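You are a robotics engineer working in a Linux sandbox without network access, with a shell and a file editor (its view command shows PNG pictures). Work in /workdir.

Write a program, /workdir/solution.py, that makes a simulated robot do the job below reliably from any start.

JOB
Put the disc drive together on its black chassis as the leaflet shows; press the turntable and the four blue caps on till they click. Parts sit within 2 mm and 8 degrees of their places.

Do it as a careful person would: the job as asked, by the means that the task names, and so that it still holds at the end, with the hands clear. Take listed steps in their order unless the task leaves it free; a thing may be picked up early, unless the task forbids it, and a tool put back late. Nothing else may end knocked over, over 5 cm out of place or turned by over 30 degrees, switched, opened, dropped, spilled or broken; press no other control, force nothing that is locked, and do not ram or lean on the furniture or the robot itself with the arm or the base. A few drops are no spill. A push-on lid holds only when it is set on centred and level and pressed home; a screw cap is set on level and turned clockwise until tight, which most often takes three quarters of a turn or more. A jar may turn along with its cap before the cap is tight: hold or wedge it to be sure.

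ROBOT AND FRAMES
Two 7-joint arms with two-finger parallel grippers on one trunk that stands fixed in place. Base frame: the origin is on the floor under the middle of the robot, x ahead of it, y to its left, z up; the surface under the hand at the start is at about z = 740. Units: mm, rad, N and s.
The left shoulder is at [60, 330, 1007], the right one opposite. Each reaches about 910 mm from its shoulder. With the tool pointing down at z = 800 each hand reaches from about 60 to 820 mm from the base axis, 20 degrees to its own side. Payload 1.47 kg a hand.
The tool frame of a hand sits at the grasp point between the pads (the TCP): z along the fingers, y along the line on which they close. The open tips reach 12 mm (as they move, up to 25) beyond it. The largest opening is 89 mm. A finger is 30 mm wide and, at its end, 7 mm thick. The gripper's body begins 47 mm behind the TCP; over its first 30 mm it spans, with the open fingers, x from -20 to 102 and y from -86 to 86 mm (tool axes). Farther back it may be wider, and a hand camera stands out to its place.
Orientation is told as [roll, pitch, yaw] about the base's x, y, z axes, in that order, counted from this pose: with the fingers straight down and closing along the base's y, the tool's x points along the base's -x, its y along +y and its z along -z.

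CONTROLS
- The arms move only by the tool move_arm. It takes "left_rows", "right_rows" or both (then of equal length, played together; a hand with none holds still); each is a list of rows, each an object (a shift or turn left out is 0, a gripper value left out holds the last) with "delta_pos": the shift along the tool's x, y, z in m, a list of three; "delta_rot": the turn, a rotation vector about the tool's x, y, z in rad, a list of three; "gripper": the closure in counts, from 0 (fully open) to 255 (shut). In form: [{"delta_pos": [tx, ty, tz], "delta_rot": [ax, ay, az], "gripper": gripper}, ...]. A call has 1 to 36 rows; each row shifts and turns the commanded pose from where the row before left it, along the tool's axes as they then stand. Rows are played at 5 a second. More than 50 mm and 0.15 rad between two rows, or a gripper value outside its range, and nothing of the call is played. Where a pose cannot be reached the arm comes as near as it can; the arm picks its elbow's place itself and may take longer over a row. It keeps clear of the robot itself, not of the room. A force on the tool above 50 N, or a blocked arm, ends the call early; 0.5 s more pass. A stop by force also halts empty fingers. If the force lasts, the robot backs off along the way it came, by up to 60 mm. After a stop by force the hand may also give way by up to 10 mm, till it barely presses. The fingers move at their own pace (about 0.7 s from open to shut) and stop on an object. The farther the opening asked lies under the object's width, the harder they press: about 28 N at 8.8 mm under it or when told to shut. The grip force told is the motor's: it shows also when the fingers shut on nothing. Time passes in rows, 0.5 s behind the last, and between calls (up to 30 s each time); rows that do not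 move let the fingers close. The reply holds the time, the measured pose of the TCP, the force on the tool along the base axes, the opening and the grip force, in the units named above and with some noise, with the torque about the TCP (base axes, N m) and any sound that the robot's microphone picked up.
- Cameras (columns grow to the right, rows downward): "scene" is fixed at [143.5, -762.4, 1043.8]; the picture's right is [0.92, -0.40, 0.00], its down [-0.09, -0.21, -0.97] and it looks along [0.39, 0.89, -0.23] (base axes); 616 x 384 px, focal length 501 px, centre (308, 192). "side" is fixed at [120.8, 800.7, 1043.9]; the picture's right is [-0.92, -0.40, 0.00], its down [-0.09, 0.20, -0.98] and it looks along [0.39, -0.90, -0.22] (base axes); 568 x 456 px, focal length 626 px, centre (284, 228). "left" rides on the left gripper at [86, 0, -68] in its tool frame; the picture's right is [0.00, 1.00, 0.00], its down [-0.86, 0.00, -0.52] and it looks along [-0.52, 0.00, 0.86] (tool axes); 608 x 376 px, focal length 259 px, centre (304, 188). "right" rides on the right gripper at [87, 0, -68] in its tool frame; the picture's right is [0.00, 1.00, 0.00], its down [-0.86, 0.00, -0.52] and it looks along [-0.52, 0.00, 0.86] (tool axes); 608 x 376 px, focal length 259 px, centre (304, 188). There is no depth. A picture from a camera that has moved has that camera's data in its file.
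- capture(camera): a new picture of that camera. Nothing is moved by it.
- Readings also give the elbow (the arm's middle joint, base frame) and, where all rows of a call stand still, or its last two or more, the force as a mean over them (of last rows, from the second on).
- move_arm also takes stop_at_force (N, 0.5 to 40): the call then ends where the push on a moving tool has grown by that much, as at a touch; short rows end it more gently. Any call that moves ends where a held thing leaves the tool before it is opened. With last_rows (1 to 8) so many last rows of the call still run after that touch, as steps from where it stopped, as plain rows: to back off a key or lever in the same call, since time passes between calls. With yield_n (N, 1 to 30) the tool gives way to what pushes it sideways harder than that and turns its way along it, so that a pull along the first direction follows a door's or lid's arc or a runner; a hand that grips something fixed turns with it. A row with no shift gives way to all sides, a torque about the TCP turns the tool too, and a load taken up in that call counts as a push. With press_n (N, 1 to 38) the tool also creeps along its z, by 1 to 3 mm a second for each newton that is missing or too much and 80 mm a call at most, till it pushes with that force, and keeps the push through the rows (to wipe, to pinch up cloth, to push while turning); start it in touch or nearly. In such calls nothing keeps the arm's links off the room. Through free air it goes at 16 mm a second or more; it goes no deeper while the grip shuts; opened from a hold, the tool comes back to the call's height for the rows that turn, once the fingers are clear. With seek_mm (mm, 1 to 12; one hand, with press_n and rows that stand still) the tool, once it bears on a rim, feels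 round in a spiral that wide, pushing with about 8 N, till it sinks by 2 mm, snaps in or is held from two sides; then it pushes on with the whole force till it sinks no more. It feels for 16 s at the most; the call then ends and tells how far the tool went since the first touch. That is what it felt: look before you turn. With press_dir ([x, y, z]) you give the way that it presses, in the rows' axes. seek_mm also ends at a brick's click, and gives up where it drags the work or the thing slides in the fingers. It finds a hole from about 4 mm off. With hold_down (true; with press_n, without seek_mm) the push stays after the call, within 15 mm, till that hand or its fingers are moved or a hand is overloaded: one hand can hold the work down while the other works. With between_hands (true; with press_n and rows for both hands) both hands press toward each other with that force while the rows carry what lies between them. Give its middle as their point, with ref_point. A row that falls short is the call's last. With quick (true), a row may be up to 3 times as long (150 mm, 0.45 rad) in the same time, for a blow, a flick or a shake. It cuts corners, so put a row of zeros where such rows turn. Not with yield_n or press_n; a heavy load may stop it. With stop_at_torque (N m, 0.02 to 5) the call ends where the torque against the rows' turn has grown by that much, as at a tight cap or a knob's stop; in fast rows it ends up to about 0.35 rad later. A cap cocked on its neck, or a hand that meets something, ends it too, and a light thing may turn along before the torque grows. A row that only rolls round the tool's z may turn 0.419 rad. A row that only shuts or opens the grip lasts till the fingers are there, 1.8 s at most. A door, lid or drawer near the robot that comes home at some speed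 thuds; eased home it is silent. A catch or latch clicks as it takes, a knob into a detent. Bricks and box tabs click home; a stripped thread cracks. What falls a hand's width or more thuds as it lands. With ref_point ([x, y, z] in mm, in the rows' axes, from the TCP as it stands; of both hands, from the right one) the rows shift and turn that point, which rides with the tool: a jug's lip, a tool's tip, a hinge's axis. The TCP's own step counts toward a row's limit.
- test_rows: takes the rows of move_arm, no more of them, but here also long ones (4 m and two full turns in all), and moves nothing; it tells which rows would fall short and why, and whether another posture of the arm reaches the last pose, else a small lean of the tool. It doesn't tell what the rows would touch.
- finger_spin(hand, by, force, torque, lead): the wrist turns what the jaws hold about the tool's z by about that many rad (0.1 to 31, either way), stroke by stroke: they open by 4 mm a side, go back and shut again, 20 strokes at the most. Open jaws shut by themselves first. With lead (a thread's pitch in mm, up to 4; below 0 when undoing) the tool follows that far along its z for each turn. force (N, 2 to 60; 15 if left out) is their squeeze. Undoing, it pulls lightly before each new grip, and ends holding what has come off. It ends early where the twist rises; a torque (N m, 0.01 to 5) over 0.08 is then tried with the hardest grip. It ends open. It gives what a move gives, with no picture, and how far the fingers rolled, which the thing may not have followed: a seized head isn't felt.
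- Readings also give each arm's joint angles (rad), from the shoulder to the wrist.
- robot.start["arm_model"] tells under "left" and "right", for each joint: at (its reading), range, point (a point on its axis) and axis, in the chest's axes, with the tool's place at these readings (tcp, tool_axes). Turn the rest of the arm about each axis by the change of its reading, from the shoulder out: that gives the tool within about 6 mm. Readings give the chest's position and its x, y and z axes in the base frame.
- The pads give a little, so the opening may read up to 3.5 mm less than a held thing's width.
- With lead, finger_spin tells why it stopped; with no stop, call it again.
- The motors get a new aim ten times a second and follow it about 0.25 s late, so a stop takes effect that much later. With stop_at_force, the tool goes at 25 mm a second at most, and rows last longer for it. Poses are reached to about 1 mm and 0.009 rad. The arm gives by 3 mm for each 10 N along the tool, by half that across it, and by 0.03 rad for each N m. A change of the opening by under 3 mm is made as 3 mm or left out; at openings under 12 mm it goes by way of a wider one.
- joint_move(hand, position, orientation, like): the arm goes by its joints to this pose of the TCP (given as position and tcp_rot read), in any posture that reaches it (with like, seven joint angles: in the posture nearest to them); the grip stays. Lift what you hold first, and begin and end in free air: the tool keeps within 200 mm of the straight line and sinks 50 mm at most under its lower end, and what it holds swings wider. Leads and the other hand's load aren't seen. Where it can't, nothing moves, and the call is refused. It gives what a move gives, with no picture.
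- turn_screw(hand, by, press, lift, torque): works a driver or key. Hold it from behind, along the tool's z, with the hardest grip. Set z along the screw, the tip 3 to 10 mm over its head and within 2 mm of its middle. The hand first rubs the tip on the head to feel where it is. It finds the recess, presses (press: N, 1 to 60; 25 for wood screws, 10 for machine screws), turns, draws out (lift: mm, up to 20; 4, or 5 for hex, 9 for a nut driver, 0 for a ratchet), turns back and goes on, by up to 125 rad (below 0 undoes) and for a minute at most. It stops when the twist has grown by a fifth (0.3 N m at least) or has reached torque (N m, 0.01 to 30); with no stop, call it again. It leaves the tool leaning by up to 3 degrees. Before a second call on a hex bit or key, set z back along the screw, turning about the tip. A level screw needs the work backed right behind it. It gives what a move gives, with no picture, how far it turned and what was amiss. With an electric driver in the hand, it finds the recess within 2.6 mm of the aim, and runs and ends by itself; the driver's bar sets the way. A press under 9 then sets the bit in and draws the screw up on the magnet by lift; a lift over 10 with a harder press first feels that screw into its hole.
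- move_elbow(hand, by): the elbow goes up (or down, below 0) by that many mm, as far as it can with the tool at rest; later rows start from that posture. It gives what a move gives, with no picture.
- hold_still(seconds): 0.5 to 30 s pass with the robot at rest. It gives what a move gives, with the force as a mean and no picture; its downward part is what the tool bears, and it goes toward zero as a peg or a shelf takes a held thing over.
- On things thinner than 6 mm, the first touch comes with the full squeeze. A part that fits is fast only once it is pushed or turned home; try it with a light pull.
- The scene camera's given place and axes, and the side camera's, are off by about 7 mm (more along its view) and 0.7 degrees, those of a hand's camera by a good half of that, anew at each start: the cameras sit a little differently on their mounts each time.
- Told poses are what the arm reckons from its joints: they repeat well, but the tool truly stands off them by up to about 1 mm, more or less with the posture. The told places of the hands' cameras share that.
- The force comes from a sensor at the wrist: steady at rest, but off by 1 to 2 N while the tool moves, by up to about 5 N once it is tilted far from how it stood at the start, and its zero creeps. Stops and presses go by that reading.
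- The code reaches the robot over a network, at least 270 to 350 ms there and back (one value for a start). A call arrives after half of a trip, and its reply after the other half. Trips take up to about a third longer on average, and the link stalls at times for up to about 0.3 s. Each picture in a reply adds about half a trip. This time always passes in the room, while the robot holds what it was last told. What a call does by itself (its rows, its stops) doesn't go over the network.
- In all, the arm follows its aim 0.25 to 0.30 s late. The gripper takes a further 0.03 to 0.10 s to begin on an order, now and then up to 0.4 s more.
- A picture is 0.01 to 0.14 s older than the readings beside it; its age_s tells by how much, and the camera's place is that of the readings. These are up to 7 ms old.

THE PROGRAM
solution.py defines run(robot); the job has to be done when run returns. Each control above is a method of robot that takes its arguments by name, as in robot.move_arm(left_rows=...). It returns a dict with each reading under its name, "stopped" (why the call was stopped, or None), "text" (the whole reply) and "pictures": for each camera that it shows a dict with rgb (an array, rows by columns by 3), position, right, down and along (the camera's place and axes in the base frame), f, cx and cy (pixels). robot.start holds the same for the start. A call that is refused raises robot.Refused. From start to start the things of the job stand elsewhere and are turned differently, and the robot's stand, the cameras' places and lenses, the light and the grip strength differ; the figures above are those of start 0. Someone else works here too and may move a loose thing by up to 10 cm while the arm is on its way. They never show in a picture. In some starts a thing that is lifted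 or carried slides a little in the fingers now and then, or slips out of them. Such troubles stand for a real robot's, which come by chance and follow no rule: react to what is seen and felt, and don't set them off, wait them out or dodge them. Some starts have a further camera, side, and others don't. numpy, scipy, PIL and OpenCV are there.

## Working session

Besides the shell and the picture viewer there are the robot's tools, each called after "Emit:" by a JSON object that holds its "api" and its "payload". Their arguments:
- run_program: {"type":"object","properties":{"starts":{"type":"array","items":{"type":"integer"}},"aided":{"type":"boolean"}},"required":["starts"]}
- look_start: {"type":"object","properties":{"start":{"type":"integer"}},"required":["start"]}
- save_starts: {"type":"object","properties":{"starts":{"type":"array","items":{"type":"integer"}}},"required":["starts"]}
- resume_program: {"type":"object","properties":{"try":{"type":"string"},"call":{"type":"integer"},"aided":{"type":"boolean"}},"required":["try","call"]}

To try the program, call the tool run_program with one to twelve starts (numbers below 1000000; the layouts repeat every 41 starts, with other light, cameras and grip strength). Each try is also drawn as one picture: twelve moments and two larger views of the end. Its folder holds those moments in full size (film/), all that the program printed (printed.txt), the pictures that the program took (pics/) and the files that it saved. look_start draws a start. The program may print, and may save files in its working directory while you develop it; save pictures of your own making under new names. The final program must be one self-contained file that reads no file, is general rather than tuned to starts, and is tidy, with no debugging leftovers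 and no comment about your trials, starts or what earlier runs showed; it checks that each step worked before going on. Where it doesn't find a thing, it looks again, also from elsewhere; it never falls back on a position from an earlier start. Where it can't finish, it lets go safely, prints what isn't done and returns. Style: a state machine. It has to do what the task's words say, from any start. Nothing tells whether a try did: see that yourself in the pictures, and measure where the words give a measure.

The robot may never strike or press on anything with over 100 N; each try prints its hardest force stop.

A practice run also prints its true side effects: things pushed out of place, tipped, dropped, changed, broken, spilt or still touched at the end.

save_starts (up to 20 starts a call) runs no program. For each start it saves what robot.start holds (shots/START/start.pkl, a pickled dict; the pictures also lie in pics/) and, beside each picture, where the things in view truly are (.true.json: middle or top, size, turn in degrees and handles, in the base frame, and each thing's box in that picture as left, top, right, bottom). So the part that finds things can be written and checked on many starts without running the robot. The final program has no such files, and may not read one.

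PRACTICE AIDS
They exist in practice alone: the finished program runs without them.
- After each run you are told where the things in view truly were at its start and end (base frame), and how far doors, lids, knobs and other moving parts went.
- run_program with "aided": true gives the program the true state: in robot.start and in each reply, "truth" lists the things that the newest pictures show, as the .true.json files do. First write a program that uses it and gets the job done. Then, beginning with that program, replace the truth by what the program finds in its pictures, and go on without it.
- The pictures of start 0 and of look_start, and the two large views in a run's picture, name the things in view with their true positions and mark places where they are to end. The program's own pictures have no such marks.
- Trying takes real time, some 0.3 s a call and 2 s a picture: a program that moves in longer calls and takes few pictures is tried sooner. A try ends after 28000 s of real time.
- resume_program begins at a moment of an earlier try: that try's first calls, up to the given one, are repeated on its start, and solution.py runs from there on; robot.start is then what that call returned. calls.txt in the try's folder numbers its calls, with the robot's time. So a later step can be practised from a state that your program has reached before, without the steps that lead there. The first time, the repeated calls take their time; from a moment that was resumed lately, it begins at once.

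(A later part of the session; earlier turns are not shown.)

```bash
cd /workdir; cat src/g_* src/h_*
```

```text
# ---------------------------------------------------------------- the arms

WRIST_BACK, ARM_LENGTH = 247, 706
PLAIN_POSTURE = np.array([0.2, -0.4, 0, 2.25, 0, 1.29, -1])
ROW_SHIFT, ROW_TURN, CALL_ROWS = 45, 0.14, 36


def swing_and_yaw(frame):
    swing = tipped_to(-frame[:3, 2])
    return turn_vector(swing), bearing(-swing.T @ frame[:3, 0])


class Arm:
    """One arm and its camera. It keeps track of the commanded pose, from which the rows are counted."""

    def __init__(self, robot, name):
        self.robot, self.name, self.side = robot, name, 1 if name == "left" else -1
        self.shoulder = np.add(robot.start["chest position"], (60, 330 * self.side, 0))
        self.balance = board_colour(robot.start["pictures"][name])
        self.mount, self.calibrated = MOUNT, False
        self.shunned, self.emptied = [], False
        self.note(robot.start)
        self.aim = self.tool

    def note(self, reply):
        def reading(key):
            return np.array(reply[f"{self.name}_{key}"], float)
        self.tool = pose(reading("position"), Rotation.from_euler("xyz", reading("tcp_rot")).as_matrix() @ tool_axes(0))
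        self.opening, self.force = float(reading("grip_width")), reading("wrist_force")
        self.joints, self.reply = reading("joint angles"), reply

    def view_of(self, picture):
        tool = pose(self.tool[:3, 3], camera_axes(picture) @ MOUNT[:3, :3].T)
        return View(picture, self.balance, tool, self.mount, self.opening)

    def look(self):
        view = self.view_of(self.robot.capture(camera=self.name)["pictures"][self.name])
        self.tool = view.tool
        return view

    def facing(self, frames):
        """The turn of the hand about its fingers: 0 with the camera turned away from the shoulder."""
        down, camera = frames[..., :3, 2], frames[..., :3, 0]
        level = camera - (down - Z) * camera[..., 2:] / np.minimum(down[..., 2:] - 1, -0.1)
        return self.side * (bearing(level) - bearing(frames[..., :3, 3] - WRIST_BACK * down - self.shoulder))

    def roll_at(self, frames):
        """About where the last joint stands at these poses."""
        return wrap(self.joints[6] + self.facing(frames) - self.facing(self.tool))

    def reaches(self, frames, spare=0.0):
        outward = frames[..., :3, 3] - WRIST_BACK * frames[..., :3, 2] - self.shoulder
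        span = np.linalg.norm(outward, axis=-1)
        backward = -(unit(outward) * frames[..., :3, 2]).sum(-1)
        return (span < ARM_LENGTH - spare) & (span > 200) & (backward < 0.35) & (np.abs(self.roll_at(frames)) < 2.7)

    def way(self, goals, row_shift=ROW_SHIFT):
        """Poses a row apart, from the commanded one through the goals; the wrist turns within its range."""
        frames = []
        for last, goal in zip([self.aim, *goals], goals):
            (swing, yaw), (new_swing, new_yaw) = swing_and_yaw(last), swing_and_yaw(goal)
            shift, spin = goal[:3, 3] - last[:3, 3], wrap(new_yaw - yaw)
            if abs(spin) > 0.2:
                roll = self.side * (self.roll_at(goal) - self.roll_at(last))
                spin = roll + wrap(spin - roll)
            count = int(max(np.linalg.norm(shift) / row_shift,
                            (np.linalg.norm(new_swing - swing) + abs(spin)) / ROW_TURN)) + 1
            frames += [pose(last[:3, 3] + share * shift,
                            turn(swing + share * (new_swing - swing)) @ tool_axes(yaw + share * spin))
                       for share in np.arange(1, count + 1) / count]
        return frames

    def rows(self, frames, opening=None):
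        grip = {} if opening is None else {"gripper": int(np.clip(round((WIDEST - opening) / 0.349), 0, 255))}
        steps = [inverse(before) @ after for before, after in zip([self.aim, *frames], frames)]
        return [{"delta_pos": (step[:3, 3] / 1000).tolist(), "delta_rot": turn_vector(step[:3, :3]).tolist(), **grip}
                for step in steps]

    def can_follow(self, goals):
        frames = self.way(goals)
        reply = self.robot.test_rows(**{f"{self.name}_rows": self.rows(frames[::-(len(frames) // CALL_ROWS + 1)][::-1])})
        return "every row is in reach" in reply

    def play(self, frames, opening=None, **options):
        """Plays one call's rows. False if it was stopped; the robot then counts on from where it stands."""
        self.note(self.robot.move_arm(**{f"{self.name}_rows": self.rows(frames, opening)}, **options))
        self.aim = self.tool if self.reply["stopped"] else frames[-1]
        self.emptied |= "left the tool" in (self.reply["stopped"] or "")
        return not self.reply["stopped"]

    def move(self, *goals, opening=None, rest=2, row_shift=ROW_SHIFT, **options):
        """Goes through the goals and rests for some rows. False if the move was stopped or fell short."""
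        frames = self.way(goals, row_shift)
        frames += [(frames or [self.aim])[-1]] * rest
        for first in range(0, len(frames), CALL_ROWS):
            if not self.play(frames[first:first + CALL_ROWS], opening, **options):
                return False
            miss = difference(self.tool, self.aim)
            if np.linalg.norm(miss[:3]) > 6 or np.linalg.norm(miss[3:]) > 0.05:
                self.aim = self.tool
                return False
        if goals and rest and not options:
            self.aim = nudged(self.aim, 0.45 * miss)
        return True

    def grip(self, opening):
        self.emptied = False
        return self.move(opening=opening, rest=4)

    def rise(self, height, **options):
        return self.move(shifted(self.aim, Z * height), **options)

    def raise_elbow(self):
        self.note(self.robot.move_elbow(hand=self.name, by=300))
        self.aim = self.tool

    def tool_at(self, joints):
        model, frame = self.robot.start["arm_model"][self.name], pose(self.robot.start["chest position"])
        for point, axis, angle in zip(np.array(model["point"]), np.array(model["axis"]), joints - model["at"]):
            frame = frame @ pose(point, turn(axis * angle)) @ pose(-point)
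        return frame @ pose(model["tcp"], np.transpose(model["tool_axes"]))

    def untangle(self):
        """Goes up into free air, sets the upper arm upright, and then walks the other joints to the plain posture."""
        self.rise(max(970 - self.aim[2, 3], 0))
        upright = self.joints.copy()
        upright[[1, 3]] = 0, 1.8
        for goal in (upright, PLAIN_POSTURE):
            for joints in np.linspace(self.joints, goal, int(np.abs(goal - self.joints).max() / 0.7) + 2)[1:]:
                tool = self.tool_at(joints)
                require(tool[2, 3] > 880, f"the {self.name} arm can't get clear")
                angles = Rotation.from_matrix(tool[:3, :3] @ tool_axes(0).T).as_euler("xyz")
                self.note(self.robot.joint_move(hand=self.name, position=tool[:3, 3].tolist(),
                                                orientation=angles.tolist(), like=joints.tolist()))
                self.aim = self.tool
        self.move()

    def remedies(self):
        """What to try in turn to free the way; the more awkward the posture, the further on the list begins."""
        wrist_flipped = abs(self.joints[4]) > 2 and self.joints[5] < -0.3
        first = 2 if wrist_flipped else np.digitize(abs(self.joints[2]), (0.6, 1.7))
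        return (None, self.raise_elbow, self.untangle)[first:]

    def press(self, limit=46):
        """Bears down step by step, correcting the soft arm's drift, till there is a click; then backs off."""
        hover, start, rest_force = self.aim, self.tool, self.force[2]
        for _ in range(16):
            load, drift = abs(self.force[2] - rest_force), (self.tool - start)[:3, 3] * (1, 1, 0)
            if load > limit - 1:
                break
            step = shifted(self.aim, -0.9 * drift - Z * np.clip(0.4 * (limit - load), 1, 3.5))
            if not self.play(self.way([step], 1.5) + [step]) or self.clicked():
                break
        clicked = self.clicked()
        self.move(hover, row_shift=6)
        return clicked or self.clicked()

    def clicked(self):
        return any(sound in self.reply["text"].partition("heard")[2] for sound in ("snap", "click"))

    def calibrate(self, views, chassis):
        """Finds the camera's place on the tool from the open fingers and the chassis, and returns the chassis."""
        guess, finger_views = chassis, [view for view in views if view.opening > WIDEST - 1]
        shifts = lattice(*[np.arange(-12, 12.1, 1.0)] * 3)
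        support = sum(Outline(view, OPEN_FINGERS, view.tool, own=True).support(-shifts @ view.tool[:3, :3].T)
                      for view in finger_views[:3])
        self.mount = shifted(self.mount, shifts[support.argmax()])
        for view in views:
            view.mount = self.mount
        chassis = max((slide(CHASSIS, nudged(guess, np.r_[0, 0, 0, 0, 0, yaw]), views, 21)
                       for yaw in np.radians(np.arange(-8, 9, 2))), key=lambda frame: edge_score(CHASSIS, frame, views))
        level = pose((*chassis[:2, 3], TABLE + 8), chassis[:3, :3])
        spread = np.array([5, 5, 4, 0.003, 0.003, 0.05, 5, 5, 6, 0.012, 0.012, 0.012])
        for reach in (6, 4, 3, 2, 1.5, 1.2, 1, 1):
            outlines = [(Outline(view, CHASSIS, chassis), 1) for view in views]
            outlines += [(Outline(view, OPEN_FINGERS, view.tool, own=True), 0) for view in finger_views]
            slopes = np.vstack([np.c_[outline.slopes(chassis[:3, 3]) * in_room,
                                      -outline.slopes(outline.view.eye) @ np.kron(np.eye(2), outline.view.tool[:3, :3])]
                                for outline, in_room in outlines])
            gaps, weights = joined([outline.gaps(reach) for outline, _ in outlines])
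            step = robust_step(slopes, gaps, weights, reach,
                               np.r_[difference(level, chassis), difference(MOUNT, self.mount)], spread)
            chassis, self.mount = nudged(chassis, step[:6]), nudged(self.mount, step[6:])
            for view in views:
                view.mount = self.mount
        self.calibrated = edge_score(CHASSIS, chassis, views) > LARGE_FOUND + 0.1
        require(self.calibrated, f"the {self.name} camera does not find the chassis")
        return chassis

# ---------------------------------------------------------------- grasps and routes

LEANS = np.radians([0, 10, -10, 18, -20, 28, -30, 40, -40, -50, -62, -74, -82, -90, 90, 75,
                    -105, 110, 118, -120, 130, 140, -140, -152, 160, -162, 180])


@dataclass
class Grasp:
    """A way to hold a part: the tool's pose in the part's frame, which may be spun by any of spins."""
    cost: float
    width: float
    tool: np.ndarray
    spins: np.ndarray
    points: np.ndarray


@cache
def grasps_for(kind):
    """All holds that give the pads enough to grip and keep the gripper off the part, the best first."""
    count, found = kind.sides or 24, []
    spins = np.array([spun(np.eye(4), angle) for angle in np.arange(count) * 2 * np.pi / count])
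    for rank, (yaw, width, low, high, length) in enumerate(kind.holds):
        tip, points = tip_reach(width), gripper_points(width)
        anchor = np.array([*kind.handle, (low + high) / 2])
        face = lattice(np.arange(-length / 2, length / 2 + 1, 2), [0], np.arange(low, high, 0.5) - anchor[2])
        for lean, offset, depth, flip in lattice(LEANS, (0, 4, -4, 7, -7, 10, -10, 12, -12), np.arange(-3, 13, 1.5),
                                                 (0, np.pi)[:1 + (kind.sides == 1)]):
            pad = np.array([offset, 0, tip - depth])
            x, _, z = (face @ tool_axes(0, lean) + pad).T
            touched = (np.abs(x) < 14) & (z < tip - 1)
            axes = tool_axes(yaw + flip, lean)
            tool = pose(anchor - axes @ pad, axes)
            span = np.ptp(face[touched, 2]) if touched.any() else 0
            if span >= 3 and not kind.shape.hides(-1e5 * axes[:, 2], apply(tool, points) - Z).any():
                cost = (0.4 * rank + 2 * min(abs(lean), 1) + 0.04 * abs(offset) + 0.25 * max(0, 9 - span)
                        + 0.4 * max(0, 4.5 - tip + z[touched].min()) + 0.01 * abs(depth))
                found.append(Grasp(cost, width, tool, spins, points))
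    return sorted(found, key=lambda grasp: grasp.cost)


def pose_costs(arm, tools, points, relief):
    """What speaks against standing at each of these tool poses; inf where the arm can't."""
    raised = tools.copy()
    raised[:, 2, 3] += 45
    costs = np.full(len(tools), np.inf)
    able = arm.reaches(tools, 4) & arm.reaches(raised, 2) & (tools[:, 2, 2] < -0.3) & (np.abs(tools[:, 2, 1]) < 0.5)
    if able.any():
        tools = tools[able]
        tight, snug, roomy = relief.headroom(tools, points)
        costs[able] = (np.where(tight > 1.2, 0, np.inf) + 1.3 * (snug < 1.8) + 0.4 * (roomy < 2.4)
                       + 4 * np.abs(tools[:, 2, 1]) + 1 + tools[:, 2, 2]
                       + 0.3 * ~arm.reaches(tools, 25) + 0.4 * (np.abs(arm.roll_at(tools)) > 2.3)
                       + 0.02 * np.maximum(-arm.side * tools[:, 1, 3] - 200, 0))
        for shunned in arm.shunned:
            near = np.linalg.norm(tools[:, :3, 3] - shunned[:3, 3], axis=1) < 40
            costs[able] += 0.8 * near * ((tools[:, :3, :3] * shunned[:3, :3]).sum((1, 2)) > 2.75)
    return costs


def placings(arm, grasp, goals, relief):
    """The tool poses that hold the part at the goals, which are (frame, cost), in each of its spins; and their costs."""
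    tools = np.concatenate([frame @ grasp.spins @ grasp.tool for frame, _ in goals])
    return tools, np.repeat([cost for _, cost in goals], len(grasp.spins)) + pose_costs(arm, tools, grasp.points, relief)


def best_placing(arm, grasp, goals, relief):
    """The handiest of these tool poses for the arm as it stands, or None."""
    tools, costs = placings(arm, grasp, goals, relief)
    costs += 0.06 * np.abs(arm.roll_at(tools) - arm.joints[6])
    return tools[costs.argmin()] if np.isfinite(costs.min()) else None


@dataclass
class Plan:
    """With this arm, grasp the part, whose frame is taken to be start."""
    cost: float
    arm: Arm
    grasp: Grasp
    start: np.ndarray


def plan_transfer(arms, kind, start, goals, relief, squeeze=0):
    """The cheapest plan to take the part from start to one of the goals, or None. The first arm is preferred.
    At the start the fingers may come nearer to what lies under them by squeeze."""
    best, limit, starts = None, np.inf, [start]
    around = Relief(relief.heights - squeeze) if squeeze else relief
    if kind.reversible and tilt_of(start) > 1:
        starts.append(end_for_end(kind, start))
    for grasp, (rank, arm) in itertools.product(grasps_for(kind), enumerate(arms)):
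        if grasp.cost >= limit or not goals:
            break
        picks, costs = placings(arm, grasp, [(frame, grasp.cost + 0.5 * rank) for frame in starts], around)
        rolls = arm.roll_at(picks)
        costs += 0.04 * np.abs(rolls - arm.joints[6])
        if costs.min() < limit:
            tools, further = placings(arm, grasp, goals, relief)
            costs += (further + 0.06 * np.abs(rolls[:, None] - arm.roll_at(tools))).min(1)
            if costs.min() < limit:
                limit = costs.min()
                best = Plan(limit, arm, grasp, picks[costs.argmin()] @ inverse(grasp.tool))
    return best


def tipped_goals(kind, goals, degrees):
    """The goals with the part tipped every way by these angles, and its lowest point at the goal's level."""
    return [(resting(kind.shape, frame[:3, 3], turn(Z * azimuth) @ turn(axis * angle)), cost + 2 * angle)
            for frame, cost in goals for angle in np.radians(degrees) for azimuth in np.arange(12) * np.pi / 6
            for axis in (Y, X)[:1 + bool(kind.sides)]]


def pressing_grasps(shape):
    """Ways to set the shut fingertips, flat or with one edge, on the middle of the part's top."""
    spins = grasps_for(CAPS)[0].spins
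    for lean in np.radians([0, -8, -16, -24, -32, -40, 8]):
        axes, touch = tool_axes(0, lean), np.array([13 * np.sign(lean), 0, tip_reach(0)])
        yield Grasp(3 * abs(lean), 0, pose(Z * shape.high[2] - axes @ touch, axes), spins, gripper_points(0))


def viewpoints(arm, target, spots, distance, relief, wish=None):
    """Tool poses, all turned alike, that show the target at these spots (right, down) of the picture; or []."""
    roll, lean = wish or (arm.joints[6], 0.0)
    yaws, leans, distances = lattice(swing_and_yaw(arm.aim)[1] + np.arange(24) * np.pi / 12,
                                     (0, 0.3, -0.3, -0.6, -0.85), distance * np.array([1, 1.25, 1.55, 1.9])).T
    axes = np.array([tool_axes(*angles) for angles in zip(yaws, leans)])
    sights = unit(np.c_[spots, np.ones(len(spots))]) @ arm.mount[:3, :3].T
    tools = np.tile(np.eye(4), (len(axes), len(spots), 1, 1))
    tools[..., :3, :3] = axes[:, None]
    tools[..., :3, 3] = target - (arm.mount[:3, 3] + distances[:, None, None] * sights) @ axes.swapaxes(1, 2)
    able = (arm.reaches(tools, 6) & (relief.headroom(tools, gripper_points(arm.opening))[2] > 14)).all(1)
    costs = 2 * np.abs(leans - lean) + 0.25 * np.abs(arm.roll_at(tools[:, 0]) - roll) + 3 * distances / distance
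    return list(tools[np.where(able, costs, np.inf).argmin()]) if able.any() else []


def routes(arm, goal, points, relief, hub):
    """Ways to the goal on which these points of the tool stay clear: the lowest first, then round by the hub."""
    for detour in (False, True):
        for level in (0, *max(min(arm.aim[2, 3], goal[2, 3]), 760) + np.array([15, 30, 50, 80, 120])):
            up, over = (pose((*frame[:2, 3], max(frame[2, 3], level)), frame[:3, :3]) for frame in (arm.aim, goal))
            turning = [pose((*hub[:2], max(up[2, 3], over[2, 3])), frame[:3, :3]) for frame in (up, over)] * detour
            frames = np.array(arm.way([up, *turning, over], 8)[len(arm.way([up], 8)) - 1:])
            if relief.headroom(frames, points)[2].min() > 5:
                yield [up, *turning, over, goal]
```

```bash
cd /workdir; cat dev/tr.sh; cat dev/hooks.py; cat dev/x_drop.py; grep -n "Trying\|DROP\|EXC" runs/024_start398/trace.txt | head -30
```

```text
# usage: tr.sh run from to  (times)
awk -v a=${2:-0} -v b=${3:-99999} '/^[a-z_]+\[/{for(i=1;i<=NF;i++) if($i~/^t[0-9]+$/) t=substr($i,2)+0} t>=a&&t<=b' runs/$1/trace.txt | sed -E 's/ +/ /g; s/\[ /[/g; s/ \]/]/g; s/stopped in row [0-9]+ \([a-z ]+\): //; s/\.([] ])/\1/g' | cut -c1-${W:-150}

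# ================= practice hooks
import pickle, time, traceback
np.set_printoptions(linewidth=200, suppress=True, precision=1)
LOG=[]; STATE={'name':'','last':None,'calls':0}; TR=open('trace.txt','w'); BAD=[]
def tr(*a): _print(*a,file=TR,flush=True)
from builtins import print as _print
def print(*a):
    import sys
    if sys.exc_info()[0] not in (None,Mishap): tr(traceback.format_exc()); BAD.append('EXC')
    tr('!!',*a); BAD.append('%d:%s'%(_clock(),' '.join(a).replace('Trying again: ','').replace('the ','')[:44]))
def _clock(): return max(a.reply['clock'] for a in STATE['job'].arms)
NAMES={'rubber damper':DAMPERS,'steel deck':DECKS,'spindle motor':SPINDLE_MOTORS,'feed motor':FEED_MOTORS,'laser sled':SLEDS,'small gear':SMALL_GEARS,'large gear':LARGE_GEARS,'turntable':TURNTABLES,'retaining cap':CAPS}
def _wrap(cls,name,f):
    old=getattr(cls,name); setattr(cls,name,lambda self,*a,**k:f(old,self,*a,**k))
def _true(m,views=None):
    T=[t for v in views for t in v.truth or []] if views else STATE['last'] or []
    T=[t for t in T if t['name'] in NAMES]
    if not T: return ''
    t=min(T,key=lambda t:np.linalg.norm(t['centre']-m)); return 'TRUE %s d%s tilt %s'%(NAMES[t['name']].name,t['centre']-m,t.get('tilt'))
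def _snap(job):
    b=job.bench
    if not b: return {}
    return dict(seat=SEATS.index(job.seat) if job.seat else None,held=job.held,thing=job.thing and ([k.name for k in job.thing.kinds],job.thing.frame),chassis=b.chassis,board=b.board,built={SEATS.index(s):f for s,f in b.built.items()},things=[([k.name for k in t.kinds],t.frame) for t in b.things])
def _look(old,arm):
    r=arm.robot.capture(camera=arm.name); p=r['pictures'][arm.name]; v=arm.view_of(p); arm.tool=v.tool
    v.truth=STATE['last']=r.get('truth')
    LOG.append(dict(state=STATE['name'],arm=arm.name,pic={**p,'rgb':cv2.imencode('.png',p['rgb'])[1]},tool=v.tool,aim=arm.aim,mount=arm.mount,balance=arm.balance,opening=arm.opening,truth=v.truth,clock=arm.reply['clock'],joints=arm.joints,**_snap(STATE['job'])))
    return v
_wrap(Arm,'look',_look)
def _play(old,arm,f,o=None,**k):
    ok=old(arm,f,o,**k); r=arm.reply; heard=r['text'].partition('heard')[2][:30].replace('\n',' '); miss=difference(arm.tool,f[-1])[:3]
    st=r['stopped'] or ''
    if heard or np.linalg.norm(miss)>4 and not(k and 'force on the tool changed' in st) or st and not k or np.abs(arm.force).max()>7:
        tr('    mv',arm.name[0],'t%.0f'%r['clock'],k or '','at',arm.tool[:3,3],'miss',miss,'F',arm.force,'w',arm.opening,st[:80],heard)
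    return ok
_wrap(Arm,'play',_play)
def _follow(old,arm,g):
    f=arm.way(g); r=arm.robot.test_rows(**{f"{arm.name}_rows": arm.rows(f[::-(len(f)//CALL_ROWS+1)][::-1])}); ok='every row is in reach' in r
    if not ok: tr('    cannot',arm.name[0],g[-1][:3,3],'q',arm.joints,r['text'].partition('short:')[2][:150].replace('\n',' '))
    return ok
_wrap(Arm,'can_follow',_follow)
def _elbow(old,arm):
    q,t=arm.joints,arm.tool; old(arm); tr('    elbow',arm.name[0],q,'->',arm.joints,'tool',(arm.tool-t)[:3,3])
_wrap(Arm,'raise_elbow',_elbow)
def _state(name):
    def f(old,job):
        STATE['name']=name; STATE['job']=job; s=job.seat; c=time.process_time()
        if name not in('choose','accept','decide'): tr('%s[%s]'%(name,s.kind.name if s else ''),'t%.0f'%_clock(),'#%d'%len(LOG))
        r=old(job)
        if name=='decide':
            p=job.plan; g=p.grasp.tool; tr('  plan',p.arm.name,'SEAT' if job.to_seat else 'RELAY','cost %.1f w%d lean %.0f'%(p.cost,p.grasp.width,np.degrees(np.arctan2(-g[2,0],-g[2,2]))),'world lean %.0f'%np.degrees(np.arcsin(-(p.start@g)[2,0])),'at',inverse(g)[:3,3])
        if time.process_time()-c>12: tr('  cpu %.0f'%(time.process_time()-c))
        return r
    return f
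for _n in 'set_up calibrate survey choose search examine decide pick insert set_down press accept inspect recover finish'.split(): _wrap(Job,_n,_state(_n))
def _recognise(old,b,thing,views):
    ok=old(b,thing,views); k=thing.kinds[0]; B=b.solids(thing)
    tr('  rec' if thing is STATE['job'].thing else '   nb',k.name,ok,thing.middle,'tilt %.0f'%np.degrees(tilt_of(thing.frame)),'e%.2f p%.2f'%(edge_score(k.shape,thing.frame,views,B),paint_score(k,thing.frame,views,B)),_true(thing.middle,views)); return ok
_wrap(Bench,'recognise',_recognise)
def _stock(old,b,views):
    old(b,views); T={(t['name'],tuple(t['centre'])):t for v in views for t in v.truth or [] if t['name'] in NAMES}.values()
    tr('  stock',len(b.things),'+',len(b.built),'chassis',b.chassis[:3,3])
    for th in b.things:
        t=min(T,key=lambda t:np.linalg.norm(t['centre']-th.middle),default=None)
        if t and (NAMES[t['name']] is not th.kinds[0] or np.linalg.norm(t['centre']-th.middle)>7): tr('    odd',[k.name for k in th.kinds],th.middle,_true(th.middle,views))
    for t in T:
        if all(np.linalg.norm(t['centre']-apply(f,s.middle))>12 for s,f in b.solids()): tr('    missed',t['name'],t['centre'],t.get('tilt'))
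_wrap(Bench,'take_stock',_stock)
def _like(old,o,v):
    x=old(o,v); tr('    like %.2f'%x); return x
_wrap(Outline,'likeness',_like)
_fs=fit_score
def fit_score(k,f,v,b):
    x=_fs(k,f,v,b)
    if STATE['name']=='pick': tr('    pre %.2f'%x,(f-STATE['job'].plan.start)[:3,3])
    return x
_fl=fit_large
def fit_large(shape,g,*a):
    s,f=_fl(shape,g,*a)
    if shape is not DECK and (s<.45 or np.linalg.norm((f-g[0])[:2,3])>2.5): tr('    large %.2f'%s,'board' if shape is BOARD else '',(f-g[0])[:3,3])
    return s,f
def _confirm(old,b,seat,thing,target,views):
    ok=old(b,seat,thing,target,views); STATE['quiet']=ok
    if ok: k=seat.kind; B=b.solids(thing); o=inverse(target)@thing.frame; tr('  confirmed',k.name,o[:3,3],'e%.2f p%.2f'%(edge_score(k.shape,thing.frame,views,B),paint_score(k,thing.frame,views,B)),_true(thing.middle,views))
    return ok
_wrap(Bench,'confirm',_confirm)
def _still(old,b,seat,views):
    ok=old(b,seat,views)
    if not ok: tr('    doubt',seat.kind.name)
    return ok
_wrap(Bench,'still_sits',_still)
def _unt(old,arm):
    q=arm.joints
    try: old(arm)
    except Exception as e: tr('    untangle FAILED',q,arm.joints,e); BAD.append('UNTANGLE FAILED'); raise
    tr('    untangle',arm.name[0],q,'->',arm.joints,arm.tool[:3,3]); BAD.append('untangled')
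_wrap(Arm,'untangle',_unt)
_sits=sits
def sits(seat,o):
    x=_sits(seat,o)
    if np.linalg.norm(o[:2,3])<15 and (not x or seat.kind is DECKS): tr('  sits',x,o[:3,3],'tilt %.1f'%np.degrees(tilt_of(o)),'yaw %.1f'%np.degrees(bearing(o[:3,0])) if seat.kind.sides else '')
    return x
def _move(old,arm,*g,**k):
    ok=old(arm,*g,**k)
    if k.get('stop_at_force') and STATE['name']!='pick' or STATE['name']=='pick' and k.get('stop_at_force') and not ok: tr('    down left',(arm.tool-g[-1])[:3,3],'stop' if not ok else '')
    return ok
_wrap(Arm,'move',_move)
def _rise(old,arm,h,**k):
    ok=old(arm,h,**k)
    if k.get('rest')==3: tr('    load',STATE['job'].seat.kind.name,'%.1f'%(STATE['f0']-arm.force[2]))
    return ok
_wrap(Arm,'rise',_rise)
def _travel(old,job,*a,**k): old(job,*a,**k); STATE['f0']=job.arm.force[2]
_wrap(Job,'travel',_travel)
#EXTRA
_run=run
def run(robot):
    t=time.time()
    try: _run(robot)
    except Exception: tr(traceback.format_exc()); _print(traceback.format_exc()[-400:])
    finally: pickle.dump(LOG,open('log.pkl','wb')); _print('|'.join(BAD[:5]+['..%d..'%len(BAD)]*(len(BAD)>6)+BAD[5:][-1:]),'real',round(time.time()-t),'cpu',round(time.process_time()))
DROPS={}
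def _carry(old,job,frame,height):
    if not DROPS:
        rng=np.random.default_rng(int(abs(job.robot.start['left_position'][0]*1000+job.robot.start['right_position'][1]*10)))
        DROPS.update(rng=rng,seats=[int(rng.choice([1,2,3,5,6])),int(rng.choice([7,8,9])),int(rng.choice([10,10,11,12,13,14]))])
    i=SEATS.index(job.seat)
    if STATE['name']=='insert' and i in DROPS['seats']:
        DROPS['seats'].remove(i); b=job.bench
        p=frame[:3,3]*0.4+0.6*apply(b.chassis,(DROPS['rng'].uniform(-70,70),DROPS['rng'].uniform(-70,20),0)); p[2]=783 if i<5 else 798
        job.travel(pose(p,frame[:3,:3])@inverse(job.held))
        job.arm.grip(job.plan.grasp.width+14); job.arm.emptied=True
        raise Mishap('TEST drop %s'%job.seat.kind.name)
    return old(job,frame,height)
_wrap(Job,'carry',_carry)
21:!! Trying again: the damper slid in the fingers.
35:!! Trying again: the damper slid in the fingers.
58:!! Trying again: TEST drop damper.
102:!! Trying again: the damper is not where it was.
185:!! Trying again: TEST drop small gear.
197:!! Trying again: the fingers missed the small gear.
214:!! Trying again: the small gear is not where it was.
220:!! Trying again: no small gear is in sight.
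227:!! Trying again: the small gear is not where it was.
236:!! Trying again: no small gear is in sight.
280:!! Trying again: TEST drop turntable.
287:!! Trying again: the turntable is not where it was.
302:!! Trying again: the turntable is not where it was.
309:!! Trying again: the turntable is not where it was.
329:!! Trying again: the turntable is not where it was.
334:!! Trying again: the chassis is not where it was.
338:!! Trying again: the chassis is not where it was.
342:!! Trying again: the chassis is not where it was.
347:!! Trying again: the chassis is not where it was.
353:!! Trying again: the chassis is not where it was.
359:!! Trying again: the chassis is not where it was.
368:!! Trying again: the chassis is not where it was.
374:!! Trying again: the chassis is not where it was.
379:!! Trying again: the chassis is not where it was.
386:!! Trying again: the chassis is not where it was.
392:!! Trying again: the chassis is not where it was.
398:!! Trying again: the chassis is not where it was.
406:!! Trying again: the chassis is not where it was.
411:!! Trying again: the chassis is not where it was.
417:!! Trying again: the chassis is not where it was.
```

```bash
cd /workdir; sed -n 272,350p runs/024_start398/trace.txt | sed -E 's/ +/ /g; s/\[ /[/g; s/ \]/]/g' | cut -c1-200; ls runs/024_start398 runs/024_start398/film; cat dev/lib.py
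```

```text
 confirmed large gear [-0.4 0.3 0.3] e0.58 p0.11 TRUE large gear d[-0.5 -0. -1.] tilt 0
examine[turntable] t1894 #275
 rec turntable True [723.6 229.8 753.8] tilt 0 e0.65 p0.82 TRUE turntable d[-0.6 0.2 0.2] tilt 0
 plan left SEAT cost 1.7 w15 lean -0 world lean -0 at [0. 0. 32.2]
pick[turntable] t1913 #278
 pre 0.89 [-0.1 -0.3 -0.]
 load turntable 0.0
insert[turntable] t1928 #280
!! Trying again: TEST drop turntable.
recover[turntable] t1933 #280
survey[turntable] t1938 #280
 stock 5 + 10 chassis [632.9 101.6 748.6]
 cpu 22
examine[turntable] t1991 #292
 rec turntable False [610.9 184.4 757.] tilt 135 e0.29 p0.32 TRUE turntable d[0.1 1.6 2.] tilt 122
!! Trying again: the turntable is not where it was.
recover[turntable] t2027 #295
survey[turntable] t2039 #295
 stock 5 + 10 chassis [633. 101.7 748.5]
 cpu 22
search[turntable] t2090 #307
 cpu 23
examine[turntable] t2121 #310
 rec turntable True [636.3 134.7 764.] tilt 180 e0.67 p-0.50 TRUE spindle motor d[0.7 0.3 14.] tilt 0
 sits False [0.6 -0.3 -12.8] tilt 179.9 
 nb turntable False [611.3 184.5 757.1] tilt 135 e0.29 p0.43 TRUE turntable d[-0.3 1.5 1.9] tilt 122
 cpu 14
 plan left RELAY cost 11.1 w30 lean 180 world lean 0 at [-4. 0. 20.3]
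pick[turntable] t2154 #313
 pre 0.30 [2.4 2.2 -0.]
!! Trying again: the turntable is not where it was.
recover[turntable] t2185 #314
survey[turntable] t2191 #314
 stock 5 + 10 chassis [633. 101.5 748.7]
 cpu 20
examine[turntable] t2241 #326
 rec turntable False [611.7 183.9 757.9] tilt 135 e0.32 p0.33 TRUE turntable d[-0.7 2.1 1.1] tilt 122
!! Trying again: the turntable is not where it was.
recover[turntable] t2275 #329
survey[turntable] t2286 #329
 stock 5 + 10 chassis [633. 101.5 748.3]
 cpu 18
search[turntable] t2336 #341
 cpu 21
examine[turntable] t2363 #344
 rec turntable True [637.4 134.9 769.8] tilt 13 e0.71 p-0.59 TRUE spindle motor d[-0.4 0.1 8.2] tilt 0
 sits False [0.4 -0.9 -18.5] tilt 13.3 
 nb turntable False [611. 184.2 757.1] tilt 135 e0.34 p0.44 TRUE turntable d[0. 1.8 1.9] tilt 122
 cpu 16
 plan left RELAY cost 6.2 w30 lean -20 world lean -7 at [-13. 0. 25.9]
pick[turntable] t2394 #347
 pre 0.46 [0.2 0.4 0.]
 load turntable 2.0
set_down[turntable] t2436 #349
 down left [0.4 0.3 0.4] 
examine[turntable] t2447 #349
 rec turntable False [490. 40.9 756.8] tilt 0 e0.29 p-0.18 TRUE spindle motor d[3. 0.1 5.2] tilt 0
!! Trying again: the turntable is not where it was.
recover[turntable] t2457 #352
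survey[turntable] t2464 #352
 elbow r [0.5 -0.6 -0.8 2.3 -0.4 1.3 -1.3] -> [0.2 -0.4 -0.5 2.3 -0.2 1.2 -1.4] tool [0.5 0.4 -0.8]
 large 0.21 [0.1 1. 0.2]
!! Trying again: the chassis is not where it was.
recover[turntable] t2519 #364
survey[turntable] t2532 #364
 large 0.21 [0.1 0.9 0.2]
!! Trying again: the chassis is not where it was.
recover[turntable] t2581 #376
survey[turntable] t2594 #376
 large 0.22 [-0.1 1. -0.1]
!! Trying again: the chassis is not where it was.
recover[turntable] t2644 #388
survey[turntable] t2657 #388
 elbow l [0.2 -0.2 -0.7 2.4 0.2 0.8 -1.4] -> [0.2 -0.2 -0.7 2.4 0.2 0.8 -1.4] tool [0. -0.1 0.]
 large 0.21 [0. 1. -0.]
!! Trying again: the chassis is not where it was.
recover[turntable] t2710 #400
survey[turntable] t2724 #400
 elbow l [0.5 -0.2 -0.8 2.5 0.2 0.6 -1.2] -> [0.5 -0.2 -0.8 2.5 0.2 0.6 -1.2] tool [0. -0.1 0.1]
runs/024_start398:
calls.txt
film
film.png
log.pkl
pics
printed.txt
solution.py
trace.txt

runs/024_start398/film:
00_0s.png
01_89s.png
02_199s.png
03_514s.png
04_889s.png
05_1356s.png
06_1856s.png
07_2546s.png
08_3129s.png
09_3856s.png
10_4500s.png
11_5472s.png
import glob,pickle,sys
for _f in sorted(glob.glob('/workdir/src/*.py')): exec(compile(open(_f).read(),_f,'exec'))
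np.set_printoptions(linewidth=200,suppress=True,precision=2)
def draw(view,items,scale=3,box=None):
    im=cv2.resize(view.rgb.clip(0,255).astype('u1'),None,fx=scale,fy=scale,interpolation=cv2.INTER_CUBIC); pts=[]
    for it in items:
        o=Outline(view,*it); pts.append(o.pixels)
        for u in (o.pixels+.5)*scale: cv2.circle(im,tuple(np.int32(u)),1 if scale>3 else 0,(255,0,255),-1)
    if box:
        p=np.vstack(pts); c=(p.min(0)+p.max(0))/2*scale if len(p) else np.array([304,188])*scale; w,h=box
        im=cv2.copyMakeBorder(im,h,h,w,w,0); x,y=np.int32(c)+[w//2,h//2]; im=im[y:y+h,x:x+w]
    return im
def sheet(ims,cols,out='/tmp/a.png'):
    ims=list(ims)
    while len(ims)%cols: ims.append(ims[0]*0)
    cv2.imwrite(out,np.vstack([np.hstack(ims[i:i+cols]) for i in range(0,len(ims),cols)])[...,::-1])
import json
def truth_of(s):
    seen={}
    for f in glob.glob(f'/workdir/shots/{s}/pics/*.true.json'):
        for t in json.load(open(f))['things']: seen[t['name'],tuple(t['centre'])]=t
    return list(seen.values())
def board_of(s):
    for t in truth_of(s):
        if 'board' in t['name']: return np.array(t['centre'][:2])
    for t in truth_of(s):
        if 'chassis' in t['name']: return np.array(t['centre'][:2])-[40,0]
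def raw_proj(p,P):
    q=(np.asarray(P,float)-p['position'])@np.array([p['right'],p['down'],p['along']]).T
    return (q[...,:2]/np.maximum(q[...,2:],1)*p['f']+[p['cx']-.5,p['cy']-.5]).astype('f4')
NAMES={'rubber damper':DAMPERS,'steel deck':DECKS,'spindle motor':SPINDLE_MOTORS,'feed motor':FEED_MOTORS,'laser sled':SLEDS,'small gear':SMALL_GEARS,'large gear':LARGE_GEARS,'turntable':TURNTABLES,'retaining cap':CAPS}
BOARDS=pickle.load(open('/workdir/dev/boards.pkl','rb'))
def true_frame(t,b):
    k=NAMES[t['name']]; c=np.array(t['centre'],float); d=c[:2]-b; o=np.abs(d)-[155,350]
    out=np.r_[np.sign(d)*(np.arange(2)==o.argmax()),0]
    if k is DECKS and o.max()<0: out=unit(np.r_[d-[50,200],0])
    R=turn(np.cross(Z,out)*np.radians(t.get('tilt',0)))@turn(Z*(np.radians(t['yaw']) if k.sides else 0))
    return pose(c-R@[0,0,t['size'][2]/2],R)
def log_of(run): return pickle.load(open(f'/workdir/runs/{run}/log.pkl','rb'))
def pic_of(e): return {**e['pic'],'rgb':cv2.imdecode(e['pic']['rgb'],1)}
def view_of(e): return View(pic_of(e),e['balance'],e['tool'],e['mount'],e['opening'])
KN={k.name:k for k in NAMES.values()}
def bench_of(e,chart=None):
    B=Bench.__new__(Bench); B.board,B.chassis=e['board'],e['chassis']; B.built={SEATS[s]:f for s,f in e['built'].items()}
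    B.things=[Thing([KN[k] for k in K],f) for K,f in e['things']]; B.ground=Relief(np.full(MAP_SIZE,740.),[(BOARD,levelled(B.board))]); return B
def groups(L,state):
    out=[]
    for i,e in enumerate(L):
        if e['state']==state:
            if out and out[-1][-1]==i-1 and (state=='survey' and len(out[-1])<12 or state!='survey' and len(out[-1])<3): out[-1].append(i)
            else: out.append([i])
    return out
def truths(E): return [t for t in {(t['name'],tuple(t['centre'])):t for e in E for t in e['truth'] or []}.values() if t['name'] in NAMES]
def run_pic(run,n):
    f=glob.glob(f'/workdir/runs/{run}/pics/{n:03d}_*.json')[0]; d=json.load(open(f)); d['rgb']=cv2.imread(f[:-4]+'png')[...,::-1].copy(); d['arm']=f.split('_')[-1][:-5]; return d
def run_nums(run): return sorted({int(f.split('/')[-1].split('_')[0]) for f in glob.glob(f'/workdir/runs/{run}/pics/*.json')})
def crop_at(p,P,r=60,scale=4,label=''):
    u=raw_proj(p,P); d=np.linalg.norm(np.array(p['position'])-P); h=max(int(r*p['f']/d),8)
    im=cv2.getRectSubPix(np.ascontiguousarray(p['rgb']),(2*h,2*h),(float(u[0]),float(u[1]))); im=cv2.resize(im,(100*scale,)*2,interpolation=cv2.INTER_CUBIC)
    return cv2.putText(im,str(label),(4,16),0,.55,(255,255,0),1)
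def replay(run,layout,chassis,nbuilt,ncal=3):
    """arms calibrated from an unaided run's pictures, and a bench with the first nbuilt seats filled"""
    class R: start=pickle.load(open(f'/workdir/shots/{layout}/start.pkl','rb'))
    for h in('left','right'):
        d=json.load(open(f'/workdir/runs/{run}/pics/000_{h}.json')); d['rgb']=cv2.imread(f'/workdir/runs/{run}/pics/000_{h}.png')[...,::-1].copy(); R.start['pictures'][h]=d
    A={h:Arm(R,h) for h in('left','right')}
    def view(n,opening=60):
        p=run_pic(run,n); a=A[p['arm']]; Rm=camera_axes(p)@MOUNT[:3,:3].T
        return View(p,a.balance,pose(np.array(p['position'])-Rm@MOUNT[:3,3],Rm),a.mount,opening)
    N=[n for n in run_nums(run) if n>3]; C=pose((*chassis,748),turn(Z*-np.pi/2))
    for h in A:
        ns=[n for n in N[:2*ncal] if run_pic(run,n)['arm']==h]; A[h].calibrate([view(n,88.8) for n in ns],C)
    B=Bench.__new__(Bench); B.board=pose((*BOARDS[layout],748),C[:3,:3]); B.chassis=C; B.built={}; B.things=[]; B.drive_in_place=True
    for s in SEATS[:nbuilt]: B.built[s]=inverse(C)@B.frame_of(s)
    B.ground=Relief(np.full(MAP_SIZE,740.),[(BOARD,B.board)])
    return A,B,view
```

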